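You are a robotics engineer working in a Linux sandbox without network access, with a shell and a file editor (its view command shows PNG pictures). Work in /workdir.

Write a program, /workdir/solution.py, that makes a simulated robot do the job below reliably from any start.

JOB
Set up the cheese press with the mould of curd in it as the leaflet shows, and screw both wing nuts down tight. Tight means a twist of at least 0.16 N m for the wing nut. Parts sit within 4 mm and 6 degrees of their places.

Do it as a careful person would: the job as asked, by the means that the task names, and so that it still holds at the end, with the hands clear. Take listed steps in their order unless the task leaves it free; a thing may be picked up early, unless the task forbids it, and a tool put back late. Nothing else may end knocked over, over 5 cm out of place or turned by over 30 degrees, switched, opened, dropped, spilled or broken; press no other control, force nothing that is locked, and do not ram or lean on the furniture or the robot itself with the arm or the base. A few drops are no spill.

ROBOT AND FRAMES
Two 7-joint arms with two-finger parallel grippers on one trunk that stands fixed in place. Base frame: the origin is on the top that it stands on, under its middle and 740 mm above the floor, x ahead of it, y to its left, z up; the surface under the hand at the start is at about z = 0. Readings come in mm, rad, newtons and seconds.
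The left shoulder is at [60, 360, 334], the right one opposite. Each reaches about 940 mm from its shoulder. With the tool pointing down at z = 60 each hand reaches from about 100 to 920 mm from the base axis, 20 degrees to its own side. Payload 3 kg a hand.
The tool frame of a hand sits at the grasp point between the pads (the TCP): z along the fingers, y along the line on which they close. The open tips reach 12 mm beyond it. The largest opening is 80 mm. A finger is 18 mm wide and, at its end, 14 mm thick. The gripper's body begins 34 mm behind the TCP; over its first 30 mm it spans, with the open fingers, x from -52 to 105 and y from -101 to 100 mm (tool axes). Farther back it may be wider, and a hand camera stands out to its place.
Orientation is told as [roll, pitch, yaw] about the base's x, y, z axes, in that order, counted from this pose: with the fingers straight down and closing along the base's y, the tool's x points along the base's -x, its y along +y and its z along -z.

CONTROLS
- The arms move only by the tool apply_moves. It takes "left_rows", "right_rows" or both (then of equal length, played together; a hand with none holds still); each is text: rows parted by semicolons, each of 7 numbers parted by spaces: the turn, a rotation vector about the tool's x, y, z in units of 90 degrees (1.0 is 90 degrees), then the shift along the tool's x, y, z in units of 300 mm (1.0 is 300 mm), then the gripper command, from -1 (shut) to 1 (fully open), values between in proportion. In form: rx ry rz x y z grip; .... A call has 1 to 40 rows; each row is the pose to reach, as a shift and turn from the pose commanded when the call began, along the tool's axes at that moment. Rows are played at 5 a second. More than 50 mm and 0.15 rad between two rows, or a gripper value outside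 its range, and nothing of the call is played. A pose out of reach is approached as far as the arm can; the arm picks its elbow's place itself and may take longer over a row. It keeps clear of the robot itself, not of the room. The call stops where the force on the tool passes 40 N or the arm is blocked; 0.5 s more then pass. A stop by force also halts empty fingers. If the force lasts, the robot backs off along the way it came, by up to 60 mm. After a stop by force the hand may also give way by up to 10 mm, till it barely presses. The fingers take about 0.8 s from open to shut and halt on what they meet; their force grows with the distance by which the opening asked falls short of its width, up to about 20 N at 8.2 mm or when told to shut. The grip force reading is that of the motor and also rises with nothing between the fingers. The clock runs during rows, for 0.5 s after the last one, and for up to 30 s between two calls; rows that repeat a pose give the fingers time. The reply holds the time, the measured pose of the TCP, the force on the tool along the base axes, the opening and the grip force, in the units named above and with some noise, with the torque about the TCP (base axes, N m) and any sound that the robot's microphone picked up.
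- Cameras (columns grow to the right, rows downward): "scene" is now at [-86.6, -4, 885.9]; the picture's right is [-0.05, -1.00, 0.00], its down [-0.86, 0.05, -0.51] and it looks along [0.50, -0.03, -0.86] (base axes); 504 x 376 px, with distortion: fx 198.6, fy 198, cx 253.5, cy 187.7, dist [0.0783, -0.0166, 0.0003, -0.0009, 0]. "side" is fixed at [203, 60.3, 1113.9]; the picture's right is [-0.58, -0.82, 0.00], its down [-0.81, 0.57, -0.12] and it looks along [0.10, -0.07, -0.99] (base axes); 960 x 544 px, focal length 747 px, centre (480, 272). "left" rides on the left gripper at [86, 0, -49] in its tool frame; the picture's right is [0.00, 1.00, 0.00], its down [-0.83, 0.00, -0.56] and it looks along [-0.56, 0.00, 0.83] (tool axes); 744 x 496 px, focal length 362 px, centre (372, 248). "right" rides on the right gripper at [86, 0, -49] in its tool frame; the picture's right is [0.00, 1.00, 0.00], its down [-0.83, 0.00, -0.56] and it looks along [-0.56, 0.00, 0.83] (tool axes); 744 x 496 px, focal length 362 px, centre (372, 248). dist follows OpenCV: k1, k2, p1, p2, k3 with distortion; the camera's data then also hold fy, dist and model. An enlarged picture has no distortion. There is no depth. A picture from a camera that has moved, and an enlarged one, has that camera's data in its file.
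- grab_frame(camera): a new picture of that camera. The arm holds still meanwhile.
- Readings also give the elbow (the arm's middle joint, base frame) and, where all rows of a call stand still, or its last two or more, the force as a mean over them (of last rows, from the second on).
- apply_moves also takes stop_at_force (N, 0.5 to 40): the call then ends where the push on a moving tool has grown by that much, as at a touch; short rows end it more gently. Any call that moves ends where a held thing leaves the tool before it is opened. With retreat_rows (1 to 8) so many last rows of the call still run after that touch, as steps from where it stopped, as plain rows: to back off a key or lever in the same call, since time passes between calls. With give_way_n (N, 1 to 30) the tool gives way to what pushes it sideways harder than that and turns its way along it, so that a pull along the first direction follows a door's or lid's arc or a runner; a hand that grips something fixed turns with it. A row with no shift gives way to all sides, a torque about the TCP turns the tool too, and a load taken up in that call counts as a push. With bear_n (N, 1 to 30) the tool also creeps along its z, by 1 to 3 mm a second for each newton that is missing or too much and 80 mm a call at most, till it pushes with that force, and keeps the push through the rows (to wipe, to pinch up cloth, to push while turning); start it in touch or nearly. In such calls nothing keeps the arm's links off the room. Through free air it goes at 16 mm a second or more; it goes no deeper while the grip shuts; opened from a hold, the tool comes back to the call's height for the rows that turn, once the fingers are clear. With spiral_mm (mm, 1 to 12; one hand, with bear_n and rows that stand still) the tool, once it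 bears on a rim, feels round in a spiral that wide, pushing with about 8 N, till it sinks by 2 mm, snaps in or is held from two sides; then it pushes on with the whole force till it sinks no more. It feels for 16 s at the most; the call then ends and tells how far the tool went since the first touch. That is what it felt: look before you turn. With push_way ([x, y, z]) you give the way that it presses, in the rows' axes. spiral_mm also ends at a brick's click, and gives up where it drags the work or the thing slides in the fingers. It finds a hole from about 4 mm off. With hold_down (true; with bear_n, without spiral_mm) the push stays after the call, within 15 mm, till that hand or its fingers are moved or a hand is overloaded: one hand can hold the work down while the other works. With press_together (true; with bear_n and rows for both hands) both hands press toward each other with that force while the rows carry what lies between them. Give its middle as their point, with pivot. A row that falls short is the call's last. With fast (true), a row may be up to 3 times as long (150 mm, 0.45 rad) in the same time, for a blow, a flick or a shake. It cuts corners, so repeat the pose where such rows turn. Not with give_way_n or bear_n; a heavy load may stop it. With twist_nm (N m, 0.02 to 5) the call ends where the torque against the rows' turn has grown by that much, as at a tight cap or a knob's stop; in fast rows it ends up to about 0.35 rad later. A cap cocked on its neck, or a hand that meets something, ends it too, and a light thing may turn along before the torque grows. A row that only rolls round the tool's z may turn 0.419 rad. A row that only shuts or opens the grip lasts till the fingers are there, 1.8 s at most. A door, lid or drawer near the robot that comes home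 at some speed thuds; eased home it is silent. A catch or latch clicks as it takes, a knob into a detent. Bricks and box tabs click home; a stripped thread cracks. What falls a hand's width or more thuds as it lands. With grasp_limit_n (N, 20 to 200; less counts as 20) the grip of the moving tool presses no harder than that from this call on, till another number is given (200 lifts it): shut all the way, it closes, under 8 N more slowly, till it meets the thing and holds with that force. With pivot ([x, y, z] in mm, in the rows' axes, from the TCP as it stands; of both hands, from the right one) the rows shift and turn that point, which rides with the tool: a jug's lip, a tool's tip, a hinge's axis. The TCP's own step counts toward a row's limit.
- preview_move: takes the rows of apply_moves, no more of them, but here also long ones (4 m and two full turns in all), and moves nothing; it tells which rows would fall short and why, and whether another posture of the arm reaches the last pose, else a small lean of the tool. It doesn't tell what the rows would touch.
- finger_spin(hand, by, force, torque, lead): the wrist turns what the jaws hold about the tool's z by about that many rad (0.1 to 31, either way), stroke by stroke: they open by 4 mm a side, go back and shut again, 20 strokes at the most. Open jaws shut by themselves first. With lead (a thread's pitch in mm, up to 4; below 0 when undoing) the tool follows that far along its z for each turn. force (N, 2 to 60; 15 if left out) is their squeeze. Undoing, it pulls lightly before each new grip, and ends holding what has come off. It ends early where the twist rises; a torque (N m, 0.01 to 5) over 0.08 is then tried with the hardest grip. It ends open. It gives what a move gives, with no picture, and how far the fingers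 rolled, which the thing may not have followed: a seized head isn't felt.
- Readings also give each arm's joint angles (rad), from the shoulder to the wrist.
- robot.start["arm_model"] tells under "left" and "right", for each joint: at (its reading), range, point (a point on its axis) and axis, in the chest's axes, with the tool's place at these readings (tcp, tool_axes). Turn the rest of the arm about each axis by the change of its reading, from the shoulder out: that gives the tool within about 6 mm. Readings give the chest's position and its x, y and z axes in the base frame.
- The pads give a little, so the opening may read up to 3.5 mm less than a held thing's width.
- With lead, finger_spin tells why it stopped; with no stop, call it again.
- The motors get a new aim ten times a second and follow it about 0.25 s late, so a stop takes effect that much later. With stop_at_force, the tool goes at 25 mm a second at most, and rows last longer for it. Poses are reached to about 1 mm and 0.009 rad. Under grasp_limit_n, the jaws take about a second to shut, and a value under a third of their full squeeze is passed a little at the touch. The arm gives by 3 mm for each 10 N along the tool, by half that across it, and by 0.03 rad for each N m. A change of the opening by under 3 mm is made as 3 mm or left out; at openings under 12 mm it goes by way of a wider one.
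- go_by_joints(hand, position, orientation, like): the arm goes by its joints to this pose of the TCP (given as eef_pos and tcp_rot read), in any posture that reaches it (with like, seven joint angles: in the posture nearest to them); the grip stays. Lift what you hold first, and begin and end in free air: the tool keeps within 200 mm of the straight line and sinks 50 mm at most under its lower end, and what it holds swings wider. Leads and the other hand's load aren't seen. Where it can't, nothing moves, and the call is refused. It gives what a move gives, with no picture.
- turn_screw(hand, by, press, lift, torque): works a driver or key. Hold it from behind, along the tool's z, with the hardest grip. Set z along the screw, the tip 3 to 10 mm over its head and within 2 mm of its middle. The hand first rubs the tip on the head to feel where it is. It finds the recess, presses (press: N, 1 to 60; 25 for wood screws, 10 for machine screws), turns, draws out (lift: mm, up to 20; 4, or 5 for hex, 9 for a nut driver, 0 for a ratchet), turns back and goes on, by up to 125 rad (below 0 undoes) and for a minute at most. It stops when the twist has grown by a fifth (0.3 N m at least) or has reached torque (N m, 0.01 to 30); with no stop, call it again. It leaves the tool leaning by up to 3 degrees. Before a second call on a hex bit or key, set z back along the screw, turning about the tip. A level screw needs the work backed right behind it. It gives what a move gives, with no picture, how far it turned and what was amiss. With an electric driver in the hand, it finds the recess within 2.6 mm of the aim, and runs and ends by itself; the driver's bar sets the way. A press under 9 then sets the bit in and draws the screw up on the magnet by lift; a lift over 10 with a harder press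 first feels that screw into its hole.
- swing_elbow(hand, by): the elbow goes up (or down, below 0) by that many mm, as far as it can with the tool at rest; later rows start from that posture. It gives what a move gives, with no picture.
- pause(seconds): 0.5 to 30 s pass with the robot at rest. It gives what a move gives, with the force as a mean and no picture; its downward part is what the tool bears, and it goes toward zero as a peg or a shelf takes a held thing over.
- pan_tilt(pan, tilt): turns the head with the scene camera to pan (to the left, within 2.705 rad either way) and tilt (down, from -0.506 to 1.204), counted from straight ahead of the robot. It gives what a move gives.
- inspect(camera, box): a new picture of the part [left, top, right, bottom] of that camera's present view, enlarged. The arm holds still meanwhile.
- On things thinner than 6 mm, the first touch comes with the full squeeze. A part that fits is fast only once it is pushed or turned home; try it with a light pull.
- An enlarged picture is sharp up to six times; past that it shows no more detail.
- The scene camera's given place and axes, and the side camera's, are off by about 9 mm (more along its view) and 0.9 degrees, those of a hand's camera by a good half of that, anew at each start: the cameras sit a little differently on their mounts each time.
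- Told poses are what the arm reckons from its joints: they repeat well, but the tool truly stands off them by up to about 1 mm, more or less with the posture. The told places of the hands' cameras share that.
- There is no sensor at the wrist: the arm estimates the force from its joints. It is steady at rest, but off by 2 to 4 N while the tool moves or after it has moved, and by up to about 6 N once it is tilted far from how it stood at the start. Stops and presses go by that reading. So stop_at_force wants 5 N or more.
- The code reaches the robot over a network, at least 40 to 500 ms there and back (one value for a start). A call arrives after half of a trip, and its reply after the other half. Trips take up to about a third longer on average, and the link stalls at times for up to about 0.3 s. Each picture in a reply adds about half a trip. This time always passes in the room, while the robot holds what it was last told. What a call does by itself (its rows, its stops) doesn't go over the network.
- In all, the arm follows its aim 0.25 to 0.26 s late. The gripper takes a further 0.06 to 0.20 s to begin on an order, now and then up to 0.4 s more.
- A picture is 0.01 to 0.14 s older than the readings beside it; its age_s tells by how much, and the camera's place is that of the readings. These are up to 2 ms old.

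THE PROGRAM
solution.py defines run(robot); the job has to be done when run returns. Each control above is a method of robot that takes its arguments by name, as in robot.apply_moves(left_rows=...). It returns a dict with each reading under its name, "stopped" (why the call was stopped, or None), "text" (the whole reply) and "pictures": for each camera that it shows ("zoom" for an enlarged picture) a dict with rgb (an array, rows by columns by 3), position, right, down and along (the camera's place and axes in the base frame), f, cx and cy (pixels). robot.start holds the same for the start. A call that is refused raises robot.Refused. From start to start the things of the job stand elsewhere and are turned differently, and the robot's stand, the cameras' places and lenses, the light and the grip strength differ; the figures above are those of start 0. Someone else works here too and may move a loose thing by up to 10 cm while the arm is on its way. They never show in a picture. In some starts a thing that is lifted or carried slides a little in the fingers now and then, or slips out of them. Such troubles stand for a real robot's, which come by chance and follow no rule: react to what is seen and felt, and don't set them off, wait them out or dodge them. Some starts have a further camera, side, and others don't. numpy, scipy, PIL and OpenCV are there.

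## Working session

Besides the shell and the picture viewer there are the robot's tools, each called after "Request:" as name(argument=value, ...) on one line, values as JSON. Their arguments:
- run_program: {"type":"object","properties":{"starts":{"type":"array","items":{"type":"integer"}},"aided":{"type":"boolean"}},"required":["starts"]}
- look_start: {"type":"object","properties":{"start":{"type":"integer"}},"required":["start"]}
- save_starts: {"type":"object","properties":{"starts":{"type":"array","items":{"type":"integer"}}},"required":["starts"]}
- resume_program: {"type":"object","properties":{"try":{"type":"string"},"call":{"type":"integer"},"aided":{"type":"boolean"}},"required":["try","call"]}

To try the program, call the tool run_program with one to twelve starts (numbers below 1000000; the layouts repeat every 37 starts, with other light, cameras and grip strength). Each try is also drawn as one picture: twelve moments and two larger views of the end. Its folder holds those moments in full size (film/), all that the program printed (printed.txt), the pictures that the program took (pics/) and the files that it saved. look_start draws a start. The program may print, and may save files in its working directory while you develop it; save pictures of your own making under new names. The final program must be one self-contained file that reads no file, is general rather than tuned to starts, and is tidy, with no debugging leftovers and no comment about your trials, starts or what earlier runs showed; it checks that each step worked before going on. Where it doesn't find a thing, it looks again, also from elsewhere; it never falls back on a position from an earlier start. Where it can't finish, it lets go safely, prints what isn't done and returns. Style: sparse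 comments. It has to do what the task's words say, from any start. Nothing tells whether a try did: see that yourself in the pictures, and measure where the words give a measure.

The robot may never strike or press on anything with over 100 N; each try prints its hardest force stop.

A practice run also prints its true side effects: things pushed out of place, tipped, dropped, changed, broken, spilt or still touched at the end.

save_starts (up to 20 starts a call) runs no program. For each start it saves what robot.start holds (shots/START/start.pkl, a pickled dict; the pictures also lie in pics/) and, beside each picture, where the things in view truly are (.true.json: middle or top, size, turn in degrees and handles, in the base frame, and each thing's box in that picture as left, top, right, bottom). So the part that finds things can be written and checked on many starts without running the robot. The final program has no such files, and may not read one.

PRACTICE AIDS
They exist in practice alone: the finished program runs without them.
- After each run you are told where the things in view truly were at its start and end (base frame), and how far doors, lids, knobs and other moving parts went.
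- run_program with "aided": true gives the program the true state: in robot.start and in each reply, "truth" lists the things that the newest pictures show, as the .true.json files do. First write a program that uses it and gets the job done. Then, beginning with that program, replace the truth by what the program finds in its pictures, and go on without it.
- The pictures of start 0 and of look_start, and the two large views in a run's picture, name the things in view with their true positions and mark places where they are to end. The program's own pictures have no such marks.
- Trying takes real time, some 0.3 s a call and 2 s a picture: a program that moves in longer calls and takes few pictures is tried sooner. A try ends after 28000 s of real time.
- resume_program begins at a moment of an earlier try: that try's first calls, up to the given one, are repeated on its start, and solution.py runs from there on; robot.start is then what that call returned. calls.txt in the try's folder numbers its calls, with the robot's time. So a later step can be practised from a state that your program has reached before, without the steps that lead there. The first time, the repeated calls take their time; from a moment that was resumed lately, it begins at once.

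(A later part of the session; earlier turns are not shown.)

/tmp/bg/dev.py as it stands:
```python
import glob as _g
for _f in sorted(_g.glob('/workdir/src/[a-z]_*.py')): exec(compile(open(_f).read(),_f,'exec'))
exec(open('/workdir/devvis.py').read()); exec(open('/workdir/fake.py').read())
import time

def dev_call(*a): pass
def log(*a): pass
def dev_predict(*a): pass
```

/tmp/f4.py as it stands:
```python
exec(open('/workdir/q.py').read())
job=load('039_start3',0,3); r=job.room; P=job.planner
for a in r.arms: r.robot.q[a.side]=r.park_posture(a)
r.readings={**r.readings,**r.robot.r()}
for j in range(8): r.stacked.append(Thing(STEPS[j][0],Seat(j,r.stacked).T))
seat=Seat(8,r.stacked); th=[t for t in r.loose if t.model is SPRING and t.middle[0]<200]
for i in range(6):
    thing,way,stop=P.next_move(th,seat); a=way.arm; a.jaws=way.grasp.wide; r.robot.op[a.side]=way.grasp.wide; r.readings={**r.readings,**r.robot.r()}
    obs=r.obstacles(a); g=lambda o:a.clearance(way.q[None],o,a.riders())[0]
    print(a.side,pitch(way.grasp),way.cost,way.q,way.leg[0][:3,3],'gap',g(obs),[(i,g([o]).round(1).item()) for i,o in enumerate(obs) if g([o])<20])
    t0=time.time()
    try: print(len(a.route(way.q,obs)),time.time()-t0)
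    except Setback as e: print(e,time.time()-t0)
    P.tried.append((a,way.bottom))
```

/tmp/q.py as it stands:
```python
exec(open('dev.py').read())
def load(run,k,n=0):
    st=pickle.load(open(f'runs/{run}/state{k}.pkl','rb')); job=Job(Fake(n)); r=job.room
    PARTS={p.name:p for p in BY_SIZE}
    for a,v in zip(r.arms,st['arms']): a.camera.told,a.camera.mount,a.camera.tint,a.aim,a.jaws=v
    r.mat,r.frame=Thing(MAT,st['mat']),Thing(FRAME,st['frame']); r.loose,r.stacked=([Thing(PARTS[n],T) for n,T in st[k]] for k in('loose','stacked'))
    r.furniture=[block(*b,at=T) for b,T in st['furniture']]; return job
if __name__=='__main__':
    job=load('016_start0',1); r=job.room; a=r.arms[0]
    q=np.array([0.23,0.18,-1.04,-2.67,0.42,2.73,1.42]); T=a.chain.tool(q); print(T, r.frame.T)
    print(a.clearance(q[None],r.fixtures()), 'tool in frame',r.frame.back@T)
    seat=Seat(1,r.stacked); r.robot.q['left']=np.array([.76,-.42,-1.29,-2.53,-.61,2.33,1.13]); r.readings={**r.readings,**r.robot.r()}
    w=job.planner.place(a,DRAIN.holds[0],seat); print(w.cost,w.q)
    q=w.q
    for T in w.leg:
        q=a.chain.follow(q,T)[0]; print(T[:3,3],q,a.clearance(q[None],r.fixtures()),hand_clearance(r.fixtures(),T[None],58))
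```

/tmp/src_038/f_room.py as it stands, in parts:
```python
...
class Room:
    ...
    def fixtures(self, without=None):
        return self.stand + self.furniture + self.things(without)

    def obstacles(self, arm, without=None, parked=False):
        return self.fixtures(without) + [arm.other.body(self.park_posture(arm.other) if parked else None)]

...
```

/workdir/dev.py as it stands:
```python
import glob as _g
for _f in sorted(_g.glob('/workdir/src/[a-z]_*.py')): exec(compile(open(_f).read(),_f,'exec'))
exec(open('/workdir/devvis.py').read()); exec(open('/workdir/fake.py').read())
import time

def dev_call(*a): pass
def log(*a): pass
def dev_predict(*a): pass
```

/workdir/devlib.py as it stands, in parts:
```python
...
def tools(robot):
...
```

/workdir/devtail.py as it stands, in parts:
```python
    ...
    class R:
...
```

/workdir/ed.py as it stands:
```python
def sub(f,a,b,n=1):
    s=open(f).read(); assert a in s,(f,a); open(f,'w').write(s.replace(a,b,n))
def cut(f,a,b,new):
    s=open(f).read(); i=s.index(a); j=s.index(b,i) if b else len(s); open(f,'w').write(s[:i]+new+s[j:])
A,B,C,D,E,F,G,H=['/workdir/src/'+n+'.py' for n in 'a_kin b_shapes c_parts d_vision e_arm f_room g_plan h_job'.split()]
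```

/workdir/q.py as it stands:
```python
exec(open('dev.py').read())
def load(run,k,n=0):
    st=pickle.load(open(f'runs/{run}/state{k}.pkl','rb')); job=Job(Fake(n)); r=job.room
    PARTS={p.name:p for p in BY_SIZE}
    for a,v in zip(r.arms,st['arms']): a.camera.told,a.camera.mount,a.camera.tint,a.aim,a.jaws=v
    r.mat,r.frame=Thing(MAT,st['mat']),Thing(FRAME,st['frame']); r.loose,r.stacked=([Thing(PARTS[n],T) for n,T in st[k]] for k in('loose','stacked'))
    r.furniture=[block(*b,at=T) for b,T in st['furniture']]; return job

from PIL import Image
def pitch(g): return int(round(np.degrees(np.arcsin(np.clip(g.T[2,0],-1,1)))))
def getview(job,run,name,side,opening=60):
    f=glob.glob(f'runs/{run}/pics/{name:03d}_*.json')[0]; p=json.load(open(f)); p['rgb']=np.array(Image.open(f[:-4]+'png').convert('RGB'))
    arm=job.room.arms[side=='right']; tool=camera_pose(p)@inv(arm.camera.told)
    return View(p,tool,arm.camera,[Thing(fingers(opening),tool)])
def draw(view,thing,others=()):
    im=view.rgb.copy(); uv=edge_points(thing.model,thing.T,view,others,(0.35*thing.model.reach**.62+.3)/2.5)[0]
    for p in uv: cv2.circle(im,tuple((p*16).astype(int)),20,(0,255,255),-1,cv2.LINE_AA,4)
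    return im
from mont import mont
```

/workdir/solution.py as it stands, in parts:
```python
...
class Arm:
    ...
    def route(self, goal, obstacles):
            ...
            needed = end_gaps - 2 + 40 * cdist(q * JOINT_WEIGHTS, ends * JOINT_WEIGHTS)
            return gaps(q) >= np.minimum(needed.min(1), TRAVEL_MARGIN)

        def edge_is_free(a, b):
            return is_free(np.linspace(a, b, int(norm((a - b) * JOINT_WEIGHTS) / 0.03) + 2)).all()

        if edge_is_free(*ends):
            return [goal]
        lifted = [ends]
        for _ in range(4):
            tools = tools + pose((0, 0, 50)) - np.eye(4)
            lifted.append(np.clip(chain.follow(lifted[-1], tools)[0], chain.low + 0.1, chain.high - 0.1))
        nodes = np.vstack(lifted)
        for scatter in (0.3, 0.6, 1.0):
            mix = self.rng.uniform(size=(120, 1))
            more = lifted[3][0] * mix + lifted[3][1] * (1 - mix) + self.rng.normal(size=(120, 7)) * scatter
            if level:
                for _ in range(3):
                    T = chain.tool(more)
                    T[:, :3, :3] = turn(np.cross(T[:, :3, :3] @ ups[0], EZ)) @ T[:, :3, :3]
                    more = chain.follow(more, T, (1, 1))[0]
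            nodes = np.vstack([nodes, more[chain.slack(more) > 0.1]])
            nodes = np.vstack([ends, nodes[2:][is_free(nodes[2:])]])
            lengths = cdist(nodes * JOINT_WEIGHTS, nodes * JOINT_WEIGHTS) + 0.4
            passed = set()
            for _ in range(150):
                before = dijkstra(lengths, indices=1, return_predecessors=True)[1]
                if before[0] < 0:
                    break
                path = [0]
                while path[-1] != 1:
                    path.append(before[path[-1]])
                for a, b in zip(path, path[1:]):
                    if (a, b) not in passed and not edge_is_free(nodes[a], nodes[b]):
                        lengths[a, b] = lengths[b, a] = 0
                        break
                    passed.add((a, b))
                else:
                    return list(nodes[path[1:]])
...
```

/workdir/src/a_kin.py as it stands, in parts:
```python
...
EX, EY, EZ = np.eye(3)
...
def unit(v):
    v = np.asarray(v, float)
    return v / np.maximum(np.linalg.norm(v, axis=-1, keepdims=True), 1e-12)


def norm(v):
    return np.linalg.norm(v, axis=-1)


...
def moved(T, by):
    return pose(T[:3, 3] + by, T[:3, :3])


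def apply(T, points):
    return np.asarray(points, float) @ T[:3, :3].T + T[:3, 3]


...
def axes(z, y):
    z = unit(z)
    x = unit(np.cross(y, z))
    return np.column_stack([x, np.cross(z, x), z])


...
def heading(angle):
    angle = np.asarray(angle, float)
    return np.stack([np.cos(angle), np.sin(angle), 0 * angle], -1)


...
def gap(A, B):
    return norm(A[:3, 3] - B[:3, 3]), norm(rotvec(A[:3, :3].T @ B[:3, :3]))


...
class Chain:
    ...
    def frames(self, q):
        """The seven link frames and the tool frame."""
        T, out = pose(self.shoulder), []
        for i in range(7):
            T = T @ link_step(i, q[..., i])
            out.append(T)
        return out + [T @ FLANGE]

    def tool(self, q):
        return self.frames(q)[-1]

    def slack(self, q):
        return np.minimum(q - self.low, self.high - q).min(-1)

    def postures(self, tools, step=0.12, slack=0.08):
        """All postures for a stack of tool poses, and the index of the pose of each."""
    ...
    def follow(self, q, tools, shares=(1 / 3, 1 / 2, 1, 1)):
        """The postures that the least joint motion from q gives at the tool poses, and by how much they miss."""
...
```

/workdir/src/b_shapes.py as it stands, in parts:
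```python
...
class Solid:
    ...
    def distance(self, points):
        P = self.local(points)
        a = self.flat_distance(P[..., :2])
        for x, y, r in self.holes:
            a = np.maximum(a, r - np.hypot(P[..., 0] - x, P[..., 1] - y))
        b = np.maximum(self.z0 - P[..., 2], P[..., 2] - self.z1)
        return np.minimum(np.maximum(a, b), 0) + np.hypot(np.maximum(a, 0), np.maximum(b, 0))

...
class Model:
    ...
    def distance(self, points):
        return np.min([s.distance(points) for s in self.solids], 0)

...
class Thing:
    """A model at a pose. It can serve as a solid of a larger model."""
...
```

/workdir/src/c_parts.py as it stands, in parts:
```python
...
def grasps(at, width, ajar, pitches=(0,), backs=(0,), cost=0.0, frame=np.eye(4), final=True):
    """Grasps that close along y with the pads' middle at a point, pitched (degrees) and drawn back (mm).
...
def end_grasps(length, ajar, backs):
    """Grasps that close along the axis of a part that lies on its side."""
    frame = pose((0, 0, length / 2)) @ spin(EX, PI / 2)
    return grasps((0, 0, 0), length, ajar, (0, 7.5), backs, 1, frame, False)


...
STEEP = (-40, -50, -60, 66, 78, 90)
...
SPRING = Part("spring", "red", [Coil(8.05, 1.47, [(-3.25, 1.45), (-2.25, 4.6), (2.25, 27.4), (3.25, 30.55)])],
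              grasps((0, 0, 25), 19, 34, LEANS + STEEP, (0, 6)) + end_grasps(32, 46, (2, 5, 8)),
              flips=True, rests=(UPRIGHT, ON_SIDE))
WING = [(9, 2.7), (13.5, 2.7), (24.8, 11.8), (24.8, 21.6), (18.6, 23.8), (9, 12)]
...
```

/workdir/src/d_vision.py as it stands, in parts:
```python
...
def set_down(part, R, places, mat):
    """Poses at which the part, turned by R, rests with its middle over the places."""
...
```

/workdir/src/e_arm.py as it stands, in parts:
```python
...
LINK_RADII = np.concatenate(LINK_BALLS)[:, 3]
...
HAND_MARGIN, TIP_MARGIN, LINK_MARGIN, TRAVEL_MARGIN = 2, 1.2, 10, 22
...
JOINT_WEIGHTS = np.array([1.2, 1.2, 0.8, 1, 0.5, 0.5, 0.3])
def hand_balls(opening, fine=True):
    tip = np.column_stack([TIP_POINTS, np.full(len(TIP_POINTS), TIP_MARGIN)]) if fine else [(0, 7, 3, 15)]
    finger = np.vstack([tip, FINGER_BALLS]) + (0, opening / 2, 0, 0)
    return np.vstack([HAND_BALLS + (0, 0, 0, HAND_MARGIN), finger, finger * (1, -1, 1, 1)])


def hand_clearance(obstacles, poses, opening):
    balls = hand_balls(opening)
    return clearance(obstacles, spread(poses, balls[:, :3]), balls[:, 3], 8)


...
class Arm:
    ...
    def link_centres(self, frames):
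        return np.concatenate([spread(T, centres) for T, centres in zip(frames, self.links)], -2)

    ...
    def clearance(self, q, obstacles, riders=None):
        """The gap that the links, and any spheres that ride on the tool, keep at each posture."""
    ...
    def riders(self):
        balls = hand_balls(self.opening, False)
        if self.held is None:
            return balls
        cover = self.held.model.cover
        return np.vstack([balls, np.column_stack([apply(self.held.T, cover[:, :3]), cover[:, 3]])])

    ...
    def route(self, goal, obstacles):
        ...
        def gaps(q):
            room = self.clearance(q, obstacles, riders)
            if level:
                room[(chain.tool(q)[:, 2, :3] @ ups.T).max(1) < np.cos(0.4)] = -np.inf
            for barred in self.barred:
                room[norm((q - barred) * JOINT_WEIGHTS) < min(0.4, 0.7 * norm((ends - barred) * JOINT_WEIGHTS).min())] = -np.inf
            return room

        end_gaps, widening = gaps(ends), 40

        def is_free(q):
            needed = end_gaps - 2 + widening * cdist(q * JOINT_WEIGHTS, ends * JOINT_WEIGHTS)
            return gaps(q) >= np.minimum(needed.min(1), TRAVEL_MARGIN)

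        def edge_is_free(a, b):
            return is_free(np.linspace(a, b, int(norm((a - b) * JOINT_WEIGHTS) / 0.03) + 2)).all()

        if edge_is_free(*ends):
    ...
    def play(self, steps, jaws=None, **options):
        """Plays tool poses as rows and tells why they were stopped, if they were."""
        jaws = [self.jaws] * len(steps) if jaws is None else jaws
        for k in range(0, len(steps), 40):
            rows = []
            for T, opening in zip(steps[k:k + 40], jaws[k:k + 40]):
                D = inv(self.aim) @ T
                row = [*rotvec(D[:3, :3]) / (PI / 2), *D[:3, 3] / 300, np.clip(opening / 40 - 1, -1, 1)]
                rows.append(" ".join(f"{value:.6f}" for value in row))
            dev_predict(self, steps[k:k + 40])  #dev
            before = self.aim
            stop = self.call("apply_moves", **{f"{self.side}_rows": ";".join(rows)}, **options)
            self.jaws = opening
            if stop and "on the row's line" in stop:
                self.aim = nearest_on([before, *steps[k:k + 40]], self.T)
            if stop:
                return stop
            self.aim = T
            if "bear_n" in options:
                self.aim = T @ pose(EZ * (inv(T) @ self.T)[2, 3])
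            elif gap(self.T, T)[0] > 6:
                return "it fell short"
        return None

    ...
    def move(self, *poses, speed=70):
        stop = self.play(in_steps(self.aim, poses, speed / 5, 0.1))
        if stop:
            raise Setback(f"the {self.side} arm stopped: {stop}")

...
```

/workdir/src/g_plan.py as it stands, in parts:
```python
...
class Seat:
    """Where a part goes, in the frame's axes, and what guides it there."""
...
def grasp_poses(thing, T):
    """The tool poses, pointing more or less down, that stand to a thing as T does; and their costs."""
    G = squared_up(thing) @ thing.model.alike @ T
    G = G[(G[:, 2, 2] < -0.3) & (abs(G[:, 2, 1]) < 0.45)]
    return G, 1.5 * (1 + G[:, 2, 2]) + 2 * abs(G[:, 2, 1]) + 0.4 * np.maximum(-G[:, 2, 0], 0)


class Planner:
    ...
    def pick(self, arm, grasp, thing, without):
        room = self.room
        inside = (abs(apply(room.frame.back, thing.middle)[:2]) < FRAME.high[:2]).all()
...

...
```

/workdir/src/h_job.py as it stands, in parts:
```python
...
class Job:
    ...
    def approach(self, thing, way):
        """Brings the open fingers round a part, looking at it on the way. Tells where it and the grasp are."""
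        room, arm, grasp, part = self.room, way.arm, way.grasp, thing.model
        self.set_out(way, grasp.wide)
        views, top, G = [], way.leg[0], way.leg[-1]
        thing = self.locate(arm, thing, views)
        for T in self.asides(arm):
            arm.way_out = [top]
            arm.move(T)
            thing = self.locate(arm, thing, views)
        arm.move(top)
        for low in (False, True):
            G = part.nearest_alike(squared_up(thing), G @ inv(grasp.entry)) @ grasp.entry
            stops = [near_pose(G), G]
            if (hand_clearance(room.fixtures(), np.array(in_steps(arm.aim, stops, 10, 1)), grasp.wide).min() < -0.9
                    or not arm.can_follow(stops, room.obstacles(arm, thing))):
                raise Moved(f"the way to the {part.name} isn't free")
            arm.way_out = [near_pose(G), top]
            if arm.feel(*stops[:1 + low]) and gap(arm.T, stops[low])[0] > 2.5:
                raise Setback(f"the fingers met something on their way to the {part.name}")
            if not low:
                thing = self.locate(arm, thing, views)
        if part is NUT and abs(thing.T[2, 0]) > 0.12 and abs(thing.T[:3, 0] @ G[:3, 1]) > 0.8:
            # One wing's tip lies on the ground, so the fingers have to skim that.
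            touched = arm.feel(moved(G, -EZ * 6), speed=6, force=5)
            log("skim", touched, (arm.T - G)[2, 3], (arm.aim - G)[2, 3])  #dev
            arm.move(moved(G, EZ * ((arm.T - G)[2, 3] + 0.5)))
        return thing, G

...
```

```bash
cd /workdir && cat > /tmp/f6.py <<'E'
exec(open('/tmp/f4.py').read().split('for i in range(6)')[0])
for side,q in ((0,[0.275,0.451,-1.595,-2.761,-2.434,3.482,0.426]),(1,[0.145,1.025,1.327,-2.21,-1.012,1.897,0.832])):
    a=r.arms[side]; q=np.array(q); r.robot.op[a.side]=34; r.readings={**r.readings,**r.robot.r()}; obs=r.obstacles(a); R=a.riders()
    print(a.chain.tool(q)); print(a.q)
    for way in ([0,0,1],[1,0,1],[0,1,1],[0,-1,1]):
        T=a.chain.tool(q); qq=q; s=''
        for k in range(8):
            T=moved(T,unit(way)*30); qq=np.clip(a.chain.follow(qq,T)[0],a.chain.low+.1,a.chain.high-.1); g=[a.clearance(qq[None],[o],R)[0] for o in obs]
            s+=f' {norm((qq-q)*JOINT_WEIGHTS):.2f}:{min(g):.0f}({np.argmin(g)})'
        print(way,s,a.chain.slack(qq))
E
python3 /tmp/f6.py; sed -n 100,210p src/a_kin.py
```

```text
[[ -0.702  -0.687  -0.189 123.873]
 [ -0.663   0.727  -0.178 109.54 ]
 [  0.259   0.     -0.966 107.714]
 [  0.      0.      0.      1.   ]]
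[ 0.85 -0.55  0.   -2.15  0.    1.6   0.  ]
[0, 0, 1]  0.27:19(0) 0.46:10(0) 0.61:-0(0) 0.73:-8(0) 0.82:-12(0) 0.90:-14(0) 0.98:-14(0) 1.04:-9(0) 0.10000000000000009
[1, 0, 1]  0.22:9(35) 0.38:-4(29) 0.50:0(29) 0.60:5(36) 0.68:-11(29) 0.74:5(29) 0.79:10(29) 0.84:11(29) 0.10000000000000009
[0, 1, 1]  0.36:27(0) 0.68:11(0) 0.93:-1(0) 1.14:-5(0) 1.33:-3(0) 1.51:-0(0) 1.68:2(0) 1.84:6(0) 0.10000000000000009
[0, -1, 1]  0.10:8(0) 0.19:-2(0) 0.27:-4(0) 0.36:6(0) 0.46:-7(0) 0.57:-17(0) 0.69:-10(0) 0.83:4(0) 0.10000000000000009
[[ -0.277  -0.958  -0.074 121.465]
 [ -0.925   0.287  -0.248 111.391]
 [  0.259  -0.001  -0.966 107.494]
 [  0.      0.      0.      1.   ]]
[-0.85 -0.55  0.   -2.15  0.    1.6   0.  ]
[0, 0, 1]  0.09:11(0) 0.17:10(0) 0.25:9(0) 0.32:8(0) 0.39:7(0) 0.46:6(0) 0.52:5(0) 0.59:4(0) 0.8530826176574927
[1, 0, 1]  0.09:-1(35) 0.17:-15(35) 0.24:-11(29) 0.31:-6(29) 0.38:2(35) 0.44:-0(29) 0.50:12(29) 0.55:18(29) 0.8133225567704223
[0, 1, 1]  0.09:5(38) 0.19:-7(38) 0.30:-25(38) 0.42:-36(38) 0.54:-49(38) 0.68:-63(38) 0.84:-80(38) 1.02:-69(38) 0.7230578749931091
[0, -1, 1]  0.15:6(0) 0.31:2(0) 0.47:2(0) 0.62:2(0) 0.77:-12(0) 0.92:-22(0) 1.05:-26(0) 1.17:-22(0) 0.40532085897503745
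    return pose(A[:3, 3] + t * (B[:3, 3] - A[:3, 3]), A[:3, :3] @ turn(w * t))


def gap(A, B):
    return norm(A[:3, 3] - B[:3, 3]), norm(rotvec(A[:3, :3].T @ B[:3, :3]))


# -------------------------------------------------------------- kinematics

LINK_A = [0, 0, 0, 82.5, -82.5, 0, 88]
LINK_D = [0, 0, 316, 0, 384, 0, 0]
LINK_TWIST = [0, -1, 1, 1, -1, 1, 1]
FLANGE = pose((0, 0, 207), np.diag([-1.0, -1.0, 1.0]))
JOINT_SIGN = {"left": np.array([-1, 1, -1, -1, -1, -1, -1.0]),
              "right": np.array([1, 1, 1, -1, 1, -1, 1.0])}
JOINT_ZERO = np.array([0, 0, 0, 0, 0, PI, 0])


def link_step(i, q):
    c, s = np.cos(q), np.sin(q)
    sa = LINK_TWIST[i]
    ca = 1 - abs(sa)
    T = np.zeros(np.shape(q) + (4, 4))
    T[..., 0, 0], T[..., 0, 1], T[..., 0, 3] = c, -s, LINK_A[i]
    T[..., 1, 0], T[..., 1, 1], T[..., 1, 2], T[..., 1, 3] = s * ca, c * ca, -sa, -sa * LINK_D[i]
    T[..., 2, 0], T[..., 2, 1], T[..., 2, 2], T[..., 2, 3] = s * sa, c * sa, ca, ca * LINK_D[i]
    T[..., 3, 3] = 1
    return T


class Chain:
    """Kinematics of one arm."""

    def __init__(self, side, start):
        model = start["arm_model"][side]
        self.sign = JOINT_SIGN[side]
        self.shoulder = np.add(model["point"][0], start["chest position"])
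        ends = self.from_reading(np.array(model["range"]).T)
        self.low, self.high = ends.min(0), ends.max(0)

    def from_reading(self, reading):
        return self.sign * np.asarray(reading, float) + JOINT_ZERO

    def to_reading(self, q):
        return (q - JOINT_ZERO) * self.sign

    def frames(self, q):
        """The seven link frames and the tool frame."""
        T, out = pose(self.shoulder), []
        for i in range(7):
            T = T @ link_step(i, q[..., i])
            out.append(T)
        return out + [T @ FLANGE]

    def tool(self, q):
        return self.frames(q)[-1]

    def slack(self, q):
        return np.minimum(q - self.low, self.high - q).min(-1)

    def postures(self, tools, step=0.12, slack=0.08):
        """All postures for a stack of tool poses, and the index of the pose of each."""
        tools = np.reshape(tools, (-1, 4, 4))
        last = np.arange(self.low[6] + slack, self.high[6] - slack, step)
        T6 = (tools @ inv(FLANGE))[:, None] @ np.linalg.inv(link_step(6, last))
        v = np.einsum("...ji,...j->...i", T6[..., :3, :3], self.shoulder - T6[..., :3, 3])
        a, upper, fore = LINK_A[3], LINK_D[2], LINK_D[4]
        k = complex(upper * fore - a * a, a * (upper + fore))
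        c = ((v ** 2).sum(-1) - upper ** 2 - fore ** 2 - 2 * a * a) / (2 * abs(k))
        q4 = -np.angle(k) - np.arccos(np.clip(c, -1, 1))
        vx = a - upper * np.sin(q4) - a * np.cos(q4)
        vy = a * np.sin(q4) - upper * np.cos(q4) - fore
        i, j = np.nonzero((abs(c) < 1) & (abs(v[..., 2]) < vx) & (q4 > self.low[3] + slack))
        v, q4, vx, vy, T6 = v[i, j], q4[i, j], vx[i, j], vy[i, j], T6[i, j]
        first = np.arcsin(v[:, 2] / vx)
        found = []
        for q5 in (first, wrap(PI - first)):
            q6 = np.arctan2(vy, vx * np.cos(q5)) - np.arctan2(v[:, 1], v[:, 0])
            q6 = wrap(q6 - 1.9) + 1.9
            lower = (link_step(3, q4) @ link_step(4, q5) @ link_step(5, q6))[:, :3, :3]
            R = T6[:, :3, :3] @ lower.transpose(0, 2, 1)
            for s in (1, -1):
                found.append(np.column_stack([
                    np.arctan2(s * R[:, 1, 2], s * R[:, 0, 2]), s * np.arccos(np.clip(R[:, 2, 2], -1, 1)),
                    np.arctan2(s * R[:, 2, 1], -s * R[:, 2, 0]), q4, q5, q6, last[j]]))
        q, index = np.concatenate(found), np.tile(i, 4)
        ok = self.slack(q) >= slack
        return q[ok], index[ok]

    def jacobian(self, q):
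        frames = self.frames(q)
        z = np.stack([T[..., :3, 2] for T in frames[:7]], -2)
        arm = frames[7][..., None, :3, 3] - np.stack([T[..., :3, 3] for T in frames[:7]], -2)
        return np.concatenate([np.cross(z, arm) / 1000, z], -1).swapaxes(-1, -2), frames[7]

    def follow(self, q, tools, shares=(1 / 3, 1 / 2, 1, 1)):
        """The postures that the least joint motion from q gives at the tool poses, and by how much they miss."""
        for share in (*shares, None):
            J, T = self.jacobian(q)
            swing = np.cross(T[..., :3, :3], tools[..., :3, :3], axis=-2).sum(-1) / 2
            error = np.concatenate([(tools[..., :3, 3] - T[..., :3, 3]) / 1000, swing], -1)
            if share is None:
                return q, norm(error) * 1000
            Jt = J.swapaxes(-1, -2)
            q = q + share * (Jt @ np.linalg.solve(J @ Jt + 1e-5 * np.eye(6), error[..., None]))[..., 0]

    def self_motion(self, q):
        """The direction in which the joints can move with the tool at rest."""
        return np.linalg.svd(self.jacobian(q)[0])[2][..., -1, :]
```

```bash
cd /workdir && python3 - <<'E'
from ed import *
cut(E,'        end_gaps, widening = gaps(ends), 40\n','            if level:\n                for _ in range(3)','''        lifted = [ends]
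        for _ in range(8):
            tools[:, 2, 3] += 25
            lifted.append(np.clip(chain.follow(lifted[-1], tools)[0], chain.low + 0.1, chain.high - 0.1))
        lifted_gaps = gaps(np.vstack(lifted)).reshape(-1, 2)
        usable = np.minimum.accumulate(lifted_gaps) >= np.minimum(lifted_gaps[0], 2)
        anchors, widening = np.array(lifted)[usable], 40

        def is_free(q):
            """The margin may be short only near the ends and straight over them."""
            needed = lifted_gaps[usable] - 2 + widening * cdist(q * JOINT_WEIGHTS, anchors * JOINT_WEIGHTS)
            return gaps(q) >= np.minimum(needed.min(1), TRAVEL_MARGIN)

        def edge_is_free(a, b):
            return is_free(np.linspace(a, b, int(norm((a - b) * JOINT_WEIGHTS) / 0.03) + 2)).all()

        if edge_is_free(*ends):
            return [goal]
        nodes = anchors
        for scatter, widening in ((0.3, 40), (0.6, 40), (1.0, 20), (0.5, 8)):
            mix = self.rng.uniform(size=(120, 1))
            more = lifted[6][0] * mix + lifted[6][1] * (1 - mix) + self.rng.normal(size=(120, 7)) * scatter
''')
E
python3 /tmp/f4.py | cut -c1-120; cat >> q.py <<'E'
def why(r,th,holds,arms=None):
    near=r.fixtures(th)+[th]; P=Planner(r)
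    for g in holds:
        G,c=grasp_poses(th,g.entry)
        if not len(G): continue
        sp=hand_clearance(near,G,g.wide); b=sp.argmax(); s=f"p{pitch(g)} w{g.width} at{g.T[:3,3].round(0)} n{len(G)} hand {sp.max():.1f} "
        if sp.max()<=0:
            if sp.max()>-4: print(s,[getattr(t.model,'name','blk%d'%i) for i,t in enumerate(near) if hand_clearance([t],G[[b]],g.wide)[0]<0])
            continue
        for a in arms or r.arms:
            q,i=a.chain.postures(G[sp>0],.09,.11)
            if not len(q): s+=f' | {a.side[0]} noIK'; continue
            obs=r.obstacles(a,th,parked=True); room=a.clearance(q,obs); k=room.argmax()
            s+=f' | {a.side[0]} room {room[k]:.0f} own {a.clearance(q[[k]],[])[0]:.0f} {[j for j,o in enumerate(obs) if a.clearance(q[[k]],[o])[0]<min(0,a.clearance(q[[k]],[])[0]-.01)]} cost {P.pick(a,g,th,th).cost:.1f}'
        print(s)
E
cat > /tmp/f5.py <<'E'
exec(open('/workdir/q.py').read())
job=load('038_start1',9,1); r=job.room; P=job.planner; seat=Seat(9,r.stacked)
old=[t for t in r.loose if t.model is SPRING][0]; r.loose.remove(old)
th=Thing(SPRING,set_down(SPRING,axes(heading(np.radians(-4)),EZ),np.array([[197.,439,0]]),r.mat)[0]); r.loose.append(th)
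why(r,th,SPRING.holds+grasps((0,0,16),19,34,(-80,-70,-58,-45,45,58,70,80,90),(2,6)))
E
python3 /tmp/f5.py
```

```text
left 15 1.4728298128053463 [ 0.275  0.451 -1.595 -2.761 -2.434  3.482  0.426] [124.025 109.626 107.639] gap 12.593204194
no free way for the left arm 3.561434030532837
left 15 1.641405081499388 [-0.344 -0.147 -0.806 -2.887  2.411  3.269  0.633] [116.031 110.912 107.639] gap 7.12124782247
2 3.046447992324829
left 15 1.6434015805903057 [ 0.345  0.312 -1.653 -2.777 -2.628  3.383  0.348] [122.678 110.722 107.639] gap 16.878647262
no free way for the left arm 3.6185529232025146
right 15 1.4854084065619297 [ 0.145  1.025  1.327 -2.21  -1.012  1.897  0.832] [121.094 111.432 107.639] gap 12.04252262
no free way for the right arm 3.571138858795166
right 0 1.703778475456026 [ 0.007  1.02   1.376 -2.392 -1.296  2.089 -1.627] [119.19  105.06  108.127] gap 3.46639774167
2 2.006946086883545
left 15 1.7251887973827107 [ 0.206  0.55  -1.515 -2.715 -2.395  3.581  0.675] [125.042 108.219 107.639] gap 15.120361613
no free way for the left arm 3.7660939693450928
p-60 w19 at[-3.  0. 26.] n6 hand -4.0  ['blk3']
p78 w19 at[ 3.  0. 26.] n6 hand -2.4  ['blk3']
p90 w19 at[ 3.  0. 25.] n6 hand -0.7  ['blk3']
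p-50 w19 at[-7.  0. 31.] n6 hand -0.1  ['blk5']
p-60 w19 at[-8.  0. 30.] n6 hand 1.2  | l room -16 own 40 [0] cost inf | r noIK
p66 w19 at[ 8.  0. 29.] n6 hand -1.6  ['blk5']
p78 w19 at[ 9.  0. 27.] n6 hand 3.5  | l room 40 own 40 [] cost 2.0 | r noIK
p90 w19 at[ 9.  0. 25.] n6 hand 5.3  | l room 19 own 40 [] cost inf | r noIK
p-70 w19 at[-8.  0. 19.] n6 hand -2.2  ['blk1']
p-58 w19 at[-4.  0. 19.] n6 hand -2.4  ['blk3']
p-58 w19 at[-8.  0. 21.] n6 hand 1.0  | l room -21 own 40 [0] cost inf | r noIK
p70 w19 at[ 5.  0. 18.] n6 hand -1.3  ['blk3']
p70 w19 at[ 8.  0. 19.] n6 hand 2.4  | l room 40 own 40 [] cost 2.8 | r noIK
p80 w19 at[ 5.  0. 17.] n6 hand -0.1  ['blk3']
p80 w19 at[ 9.  0. 18.] n6 hand 3.8  | l room 40 own 40 [] cost 1.9 | r noIK
p90 w19 at[ 5.  0. 16.] n6 hand 1.3  | l room 11 own 24 [] cost inf | r noIK
p90 w19 at[ 9.  0. 16.] n6 hand 4.6  | l room 12 own 37 [] cost inf | r noIK
```

```bash
cd /workdir && python3 - <<'E'
from ed import *
sub(E,'''            more = lifted[6][0] * mix + lifted[6][1] * (1 - mix) + self.rng.normal(size=(120, 7)) * scatter
''','''            more = np.vstack([lifted[6][0] * mix + lifted[6][1] * (1 - mix), self.rng.choice(anchors, 120)])
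            more += self.rng.normal(size=more.shape) * np.repeat([[scatter], [scatter / 2]], 120, 0)
''')
sub(E,'''            elif gap(self.T, T)[0] > 6:
                return''','''            elif gap(self.T, T)[0] > 6 or "out of reach" in self.room.readings["text"]:
                self.aim = self.T
                return''')
sub(C,'''LEANS + STEEP, (0, 6)) + end_grasps(32, 46, (2, 5, 8)),''','''LEANS + STEEP, (0, 6)) + end_grasps(32, 46, (2, 5, 8))
              + grasps((0, 0, 16), 19, 34, (-70, -58, -45, 70, 80, 90), (6,), 0.3, final=False),''')
sub(H,'''            arm.way_out = [top]
            arm.move(T)
''','''            arm.way_out = [top]
            with suppress(Setback):
                arm.move(T)
''')
E
python3 /tmp/f4.py | cut -c1-60; cat > /tmp/f6.py <<'E'
exec(open('/workdir/q.py').read())
job=load('038_start1',9,1); r=job.room; a=r.arms[0]
for q in ([-0.86,0.28,1.4,-2.85,2.67,3.55,1.1],[-0.95,0.27,1.44,-2.86,2.66,3.55,1.04],[-1.13,0.26,1.49,-2.9,2.64,3.55,0.95]):
    q=np.array(q); print(a.clearance(q[None],[]),[a.clearance(q[None],[o],hand_balls(34,False)).round(0) for o in r.stand],a.chain.tool(q)[:3,3]); fr=a.chain.frames(q); print([f[:3,3].round() for f in fr[3:]])
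E
python3 /tmp/f6.py; grep -h "TEXT\|refused" runs/03[2-9]*/log.txt | cut -c1-220 | sort | uniq | head
```

```text
left 15 1.4728298128053463 [ 0.275  0.451 -1.595 -2.761 -2.4
no free way for the left arm 4.8938374519348145
left 15 1.641405081499388 [-0.344 -0.147 -0.806 -2.887  2.41
no free way for the left arm 4.4118828773498535
left 15 1.6434015805903057 [ 0.345  0.312 -1.653 -2.777 -2.6
no free way for the left arm 4.360666275024414
right 15 1.4854084065619297 [ 0.145  1.025  1.327 -2.21  -1.
no free way for the right arm 4.841735363006592
right 0 1.703778475456026 [ 0.007  1.02   1.376 -2.392 -1.29
no free way for the right arm 5.8033881187438965
left 15 1.7251887973827107 [ 0.206  0.55  -1.515 -2.715 -2.3
no free way for the left arm 4.759832859039307
[12.82] [array([13.]), array([13.]), array([13.])] [208.263 436.376  95.812]
[array([187., 337., 634.]), array([287., 507., 294.]), array([287., 507., 294.]), array([240., 433., 300.]), array([208., 436.,  96.])]
[9.086] [array([9.]), array([9.]), array([9.])] [211.954 425.002  97.053]
[array([182., 330., 636.]), array([291., 494., 296.]), array([291., 494., 296.]), array([241., 422., 302.]), array([212., 425.,  97.])]
[-3.219] [array([-3.]), array([-3.]), array([-3.])] [204.999 394.721  96.484]
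[array([172., 316., 638.]), array([294., 459., 293.]), array([294., 459., 293.]), array([237., 392., 301.]), array([205., 395.,  96.])]
[383] SETBACK go_by_joints was refused: it found no way there; nothing moved
[665]   TEXT ["left hand out of reach, approached as far as the arm can: row 2 (row 2: the arm would meet the robot's body; short by 7.0 mm and 0.0 rad)"]
```

```bash
cd /workdir && cat > /tmp/f6.py <<'E'
exec(open('/tmp/f4.py').read().split('for i in range(6)')[0])
for side,q in ((0,[0.275,0.451,-1.595,-2.761,-2.434,3.482,0.426]),(1,[0.145,1.025,1.327,-2.21,-1.012,1.897,0.832])):
    a=r.arms[side]; q=np.array(q); r.robot.op[a.side]=34; r.readings={**r.readings,**r.robot.r()}; obs=r.obstacles(a); R=a.riders()
    print([f[:3,3].round() for f in a.chain.frames(q)[3:]])
    T=a.chain.tool(q); qq=q
    for k in range(9):
        fr=a.chain.frames(qq); c=a.link_centres(fr); dl=obs[0].distance(c)-LINK_RADII-10; dh=obs[0].distance(apply(fr[7],R[:,:3]))-R[:,3]
        S=qq+np.random.default_rng(0).normal(size=(300,7))*.15; g=a.clearance(S,obs,R)
        print(k,qq,'link',dl.argmin(),dl.min().round(),'hand',R[dh.argmin()],dh.min().round(),'all',a.clearance(qq[None],obs,R).round(),'free22',(g>22).mean().round(2),(g>10).mean().round(2))
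        T=moved(T,EZ*25); qq=np.clip(a.chain.follow(qq,T)[0],a.chain.low+.1,a.chain.high-.1)
E
python3 /tmp/f6.py
```

```text
[array([213., 318., 619.]), array([132.,  67., 328.]), array([132.,  67., 328.]), array([163., 146., 308.]), array([124., 110., 108.])]
0 [ 0.275  0.451 -1.595 -2.761 -2.434  3.482  0.426] link 25 28.0 hand [ 90.   0. -56.  22.] 13.0 all [13.] free22 0.01 0.09
1 [ 0.42   0.496 -1.752 -2.753 -2.48   3.572  0.463] link 25 30.0 hand [ 90.   0. -56.  22.] 19.0 all [19.] free22 0.03 0.15
2 [ 0.527  0.548 -1.88  -2.743 -2.512  3.618  0.479] link 25 31.0 hand [ 90.   0. -56.  22.] 14.0 all [14.] free22 0.06 0.19
3 [ 0.605  0.598 -1.983 -2.727 -2.543  3.618  0.489] link 25 31.0 hand [ 90.   0. -56.  22.] 4.0 all [4.] free22 0.1 0.26
4 [ 0.663  0.64  -2.069 -2.705 -2.579  3.618  0.502] link 25 32.0 hand [ 90.   0. -56.  22.] -3.0 all [-3.] free22 0.13 0.27
5 [ 0.709  0.673 -2.142 -2.677 -2.619  3.618  0.519] link 25 33.0 hand [ 90.   0. -56.  22.] -9.0 all [-9.] free22 0.16 0.31
6 [ 0.748  0.697 -2.207 -2.643 -2.661  3.618  0.54 ] link 25 34.0 hand [ 90.   0. -56.  22.] -12.0 all [-12.] free22 0.2 0.32
7 [ 0.783  0.712 -2.265 -2.604 -2.704  3.618  0.562] link 25 36.0 hand [ 90.   0. -56.  22.] -13.0 all [-13.] free22 0.23 0.35
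8 [ 0.815  0.719 -2.318 -2.561 -2.747  3.618  0.585] link 25 37.0 hand [ 90.   0. -56.  22.] -13.0 all [-13.] free22 0.26 0.35
[array([ 326., -240.,  481.]), array([183.,  89., 323.]), array([183.,  89., 323.]), array([137., 163., 307.]), array([121., 111., 107.])]
0 [ 0.145  1.025  1.327 -2.21  -1.012  1.897  0.832] link 23 12.0 hand [ 90.   0. -56.  22.] 27.0 all [12.] free22 0.03 0.09
1 [ 0.114  1.002  1.386 -2.212 -0.97   1.862  0.821] link 23 11.0 hand [ 90.   0. -56.  22.] 36.0 all [11.] free22 0.04 0.12
2 [ 0.085  0.982  1.444 -2.209 -0.928  1.824  0.81 ] link 23 10.0 hand [ 90.   0. -56.  22.] 36.0 all [10.] free22 0.05 0.13
3 [ 0.058  0.964  1.502 -2.201 -0.888  1.784  0.8  ] link 23 9.0 hand [ 90.   0. -56.  22.] 36.0 all [9.] free22 0.08 0.19
4 [ 0.033  0.948  1.558 -2.188 -0.85   1.743  0.791] link 23 8.0 hand [ 90.   0. -56.  22.] 36.0 all [8.] free22 0.11 0.2
5 [ 0.012  0.935  1.612 -2.17  -0.813  1.7    0.782] link 23 7.0 hand [ 90.   0. -56.  22.] 36.0 all [7.] free22 0.14 0.24
6 [-0.006  0.922  1.664 -2.146 -0.779  1.656  0.774] link 23 7.0 hand [ 90.   0. -56.  22.] 36.0 all [7.] free22 0.21 0.32
7 [-0.02   0.909  1.711 -2.118 -0.746  1.61   0.766] link 23 6.0 hand [ 90.   0. -56.  22.] 36.0 all [6.] free22 0.26 0.35
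8 [-0.03   0.897  1.756 -2.085 -0.715  1.564  0.759] link 23 5.0 hand [ 90.   0. -56.  22.] 36.0 all [5.] free22 0.31 0.4
```

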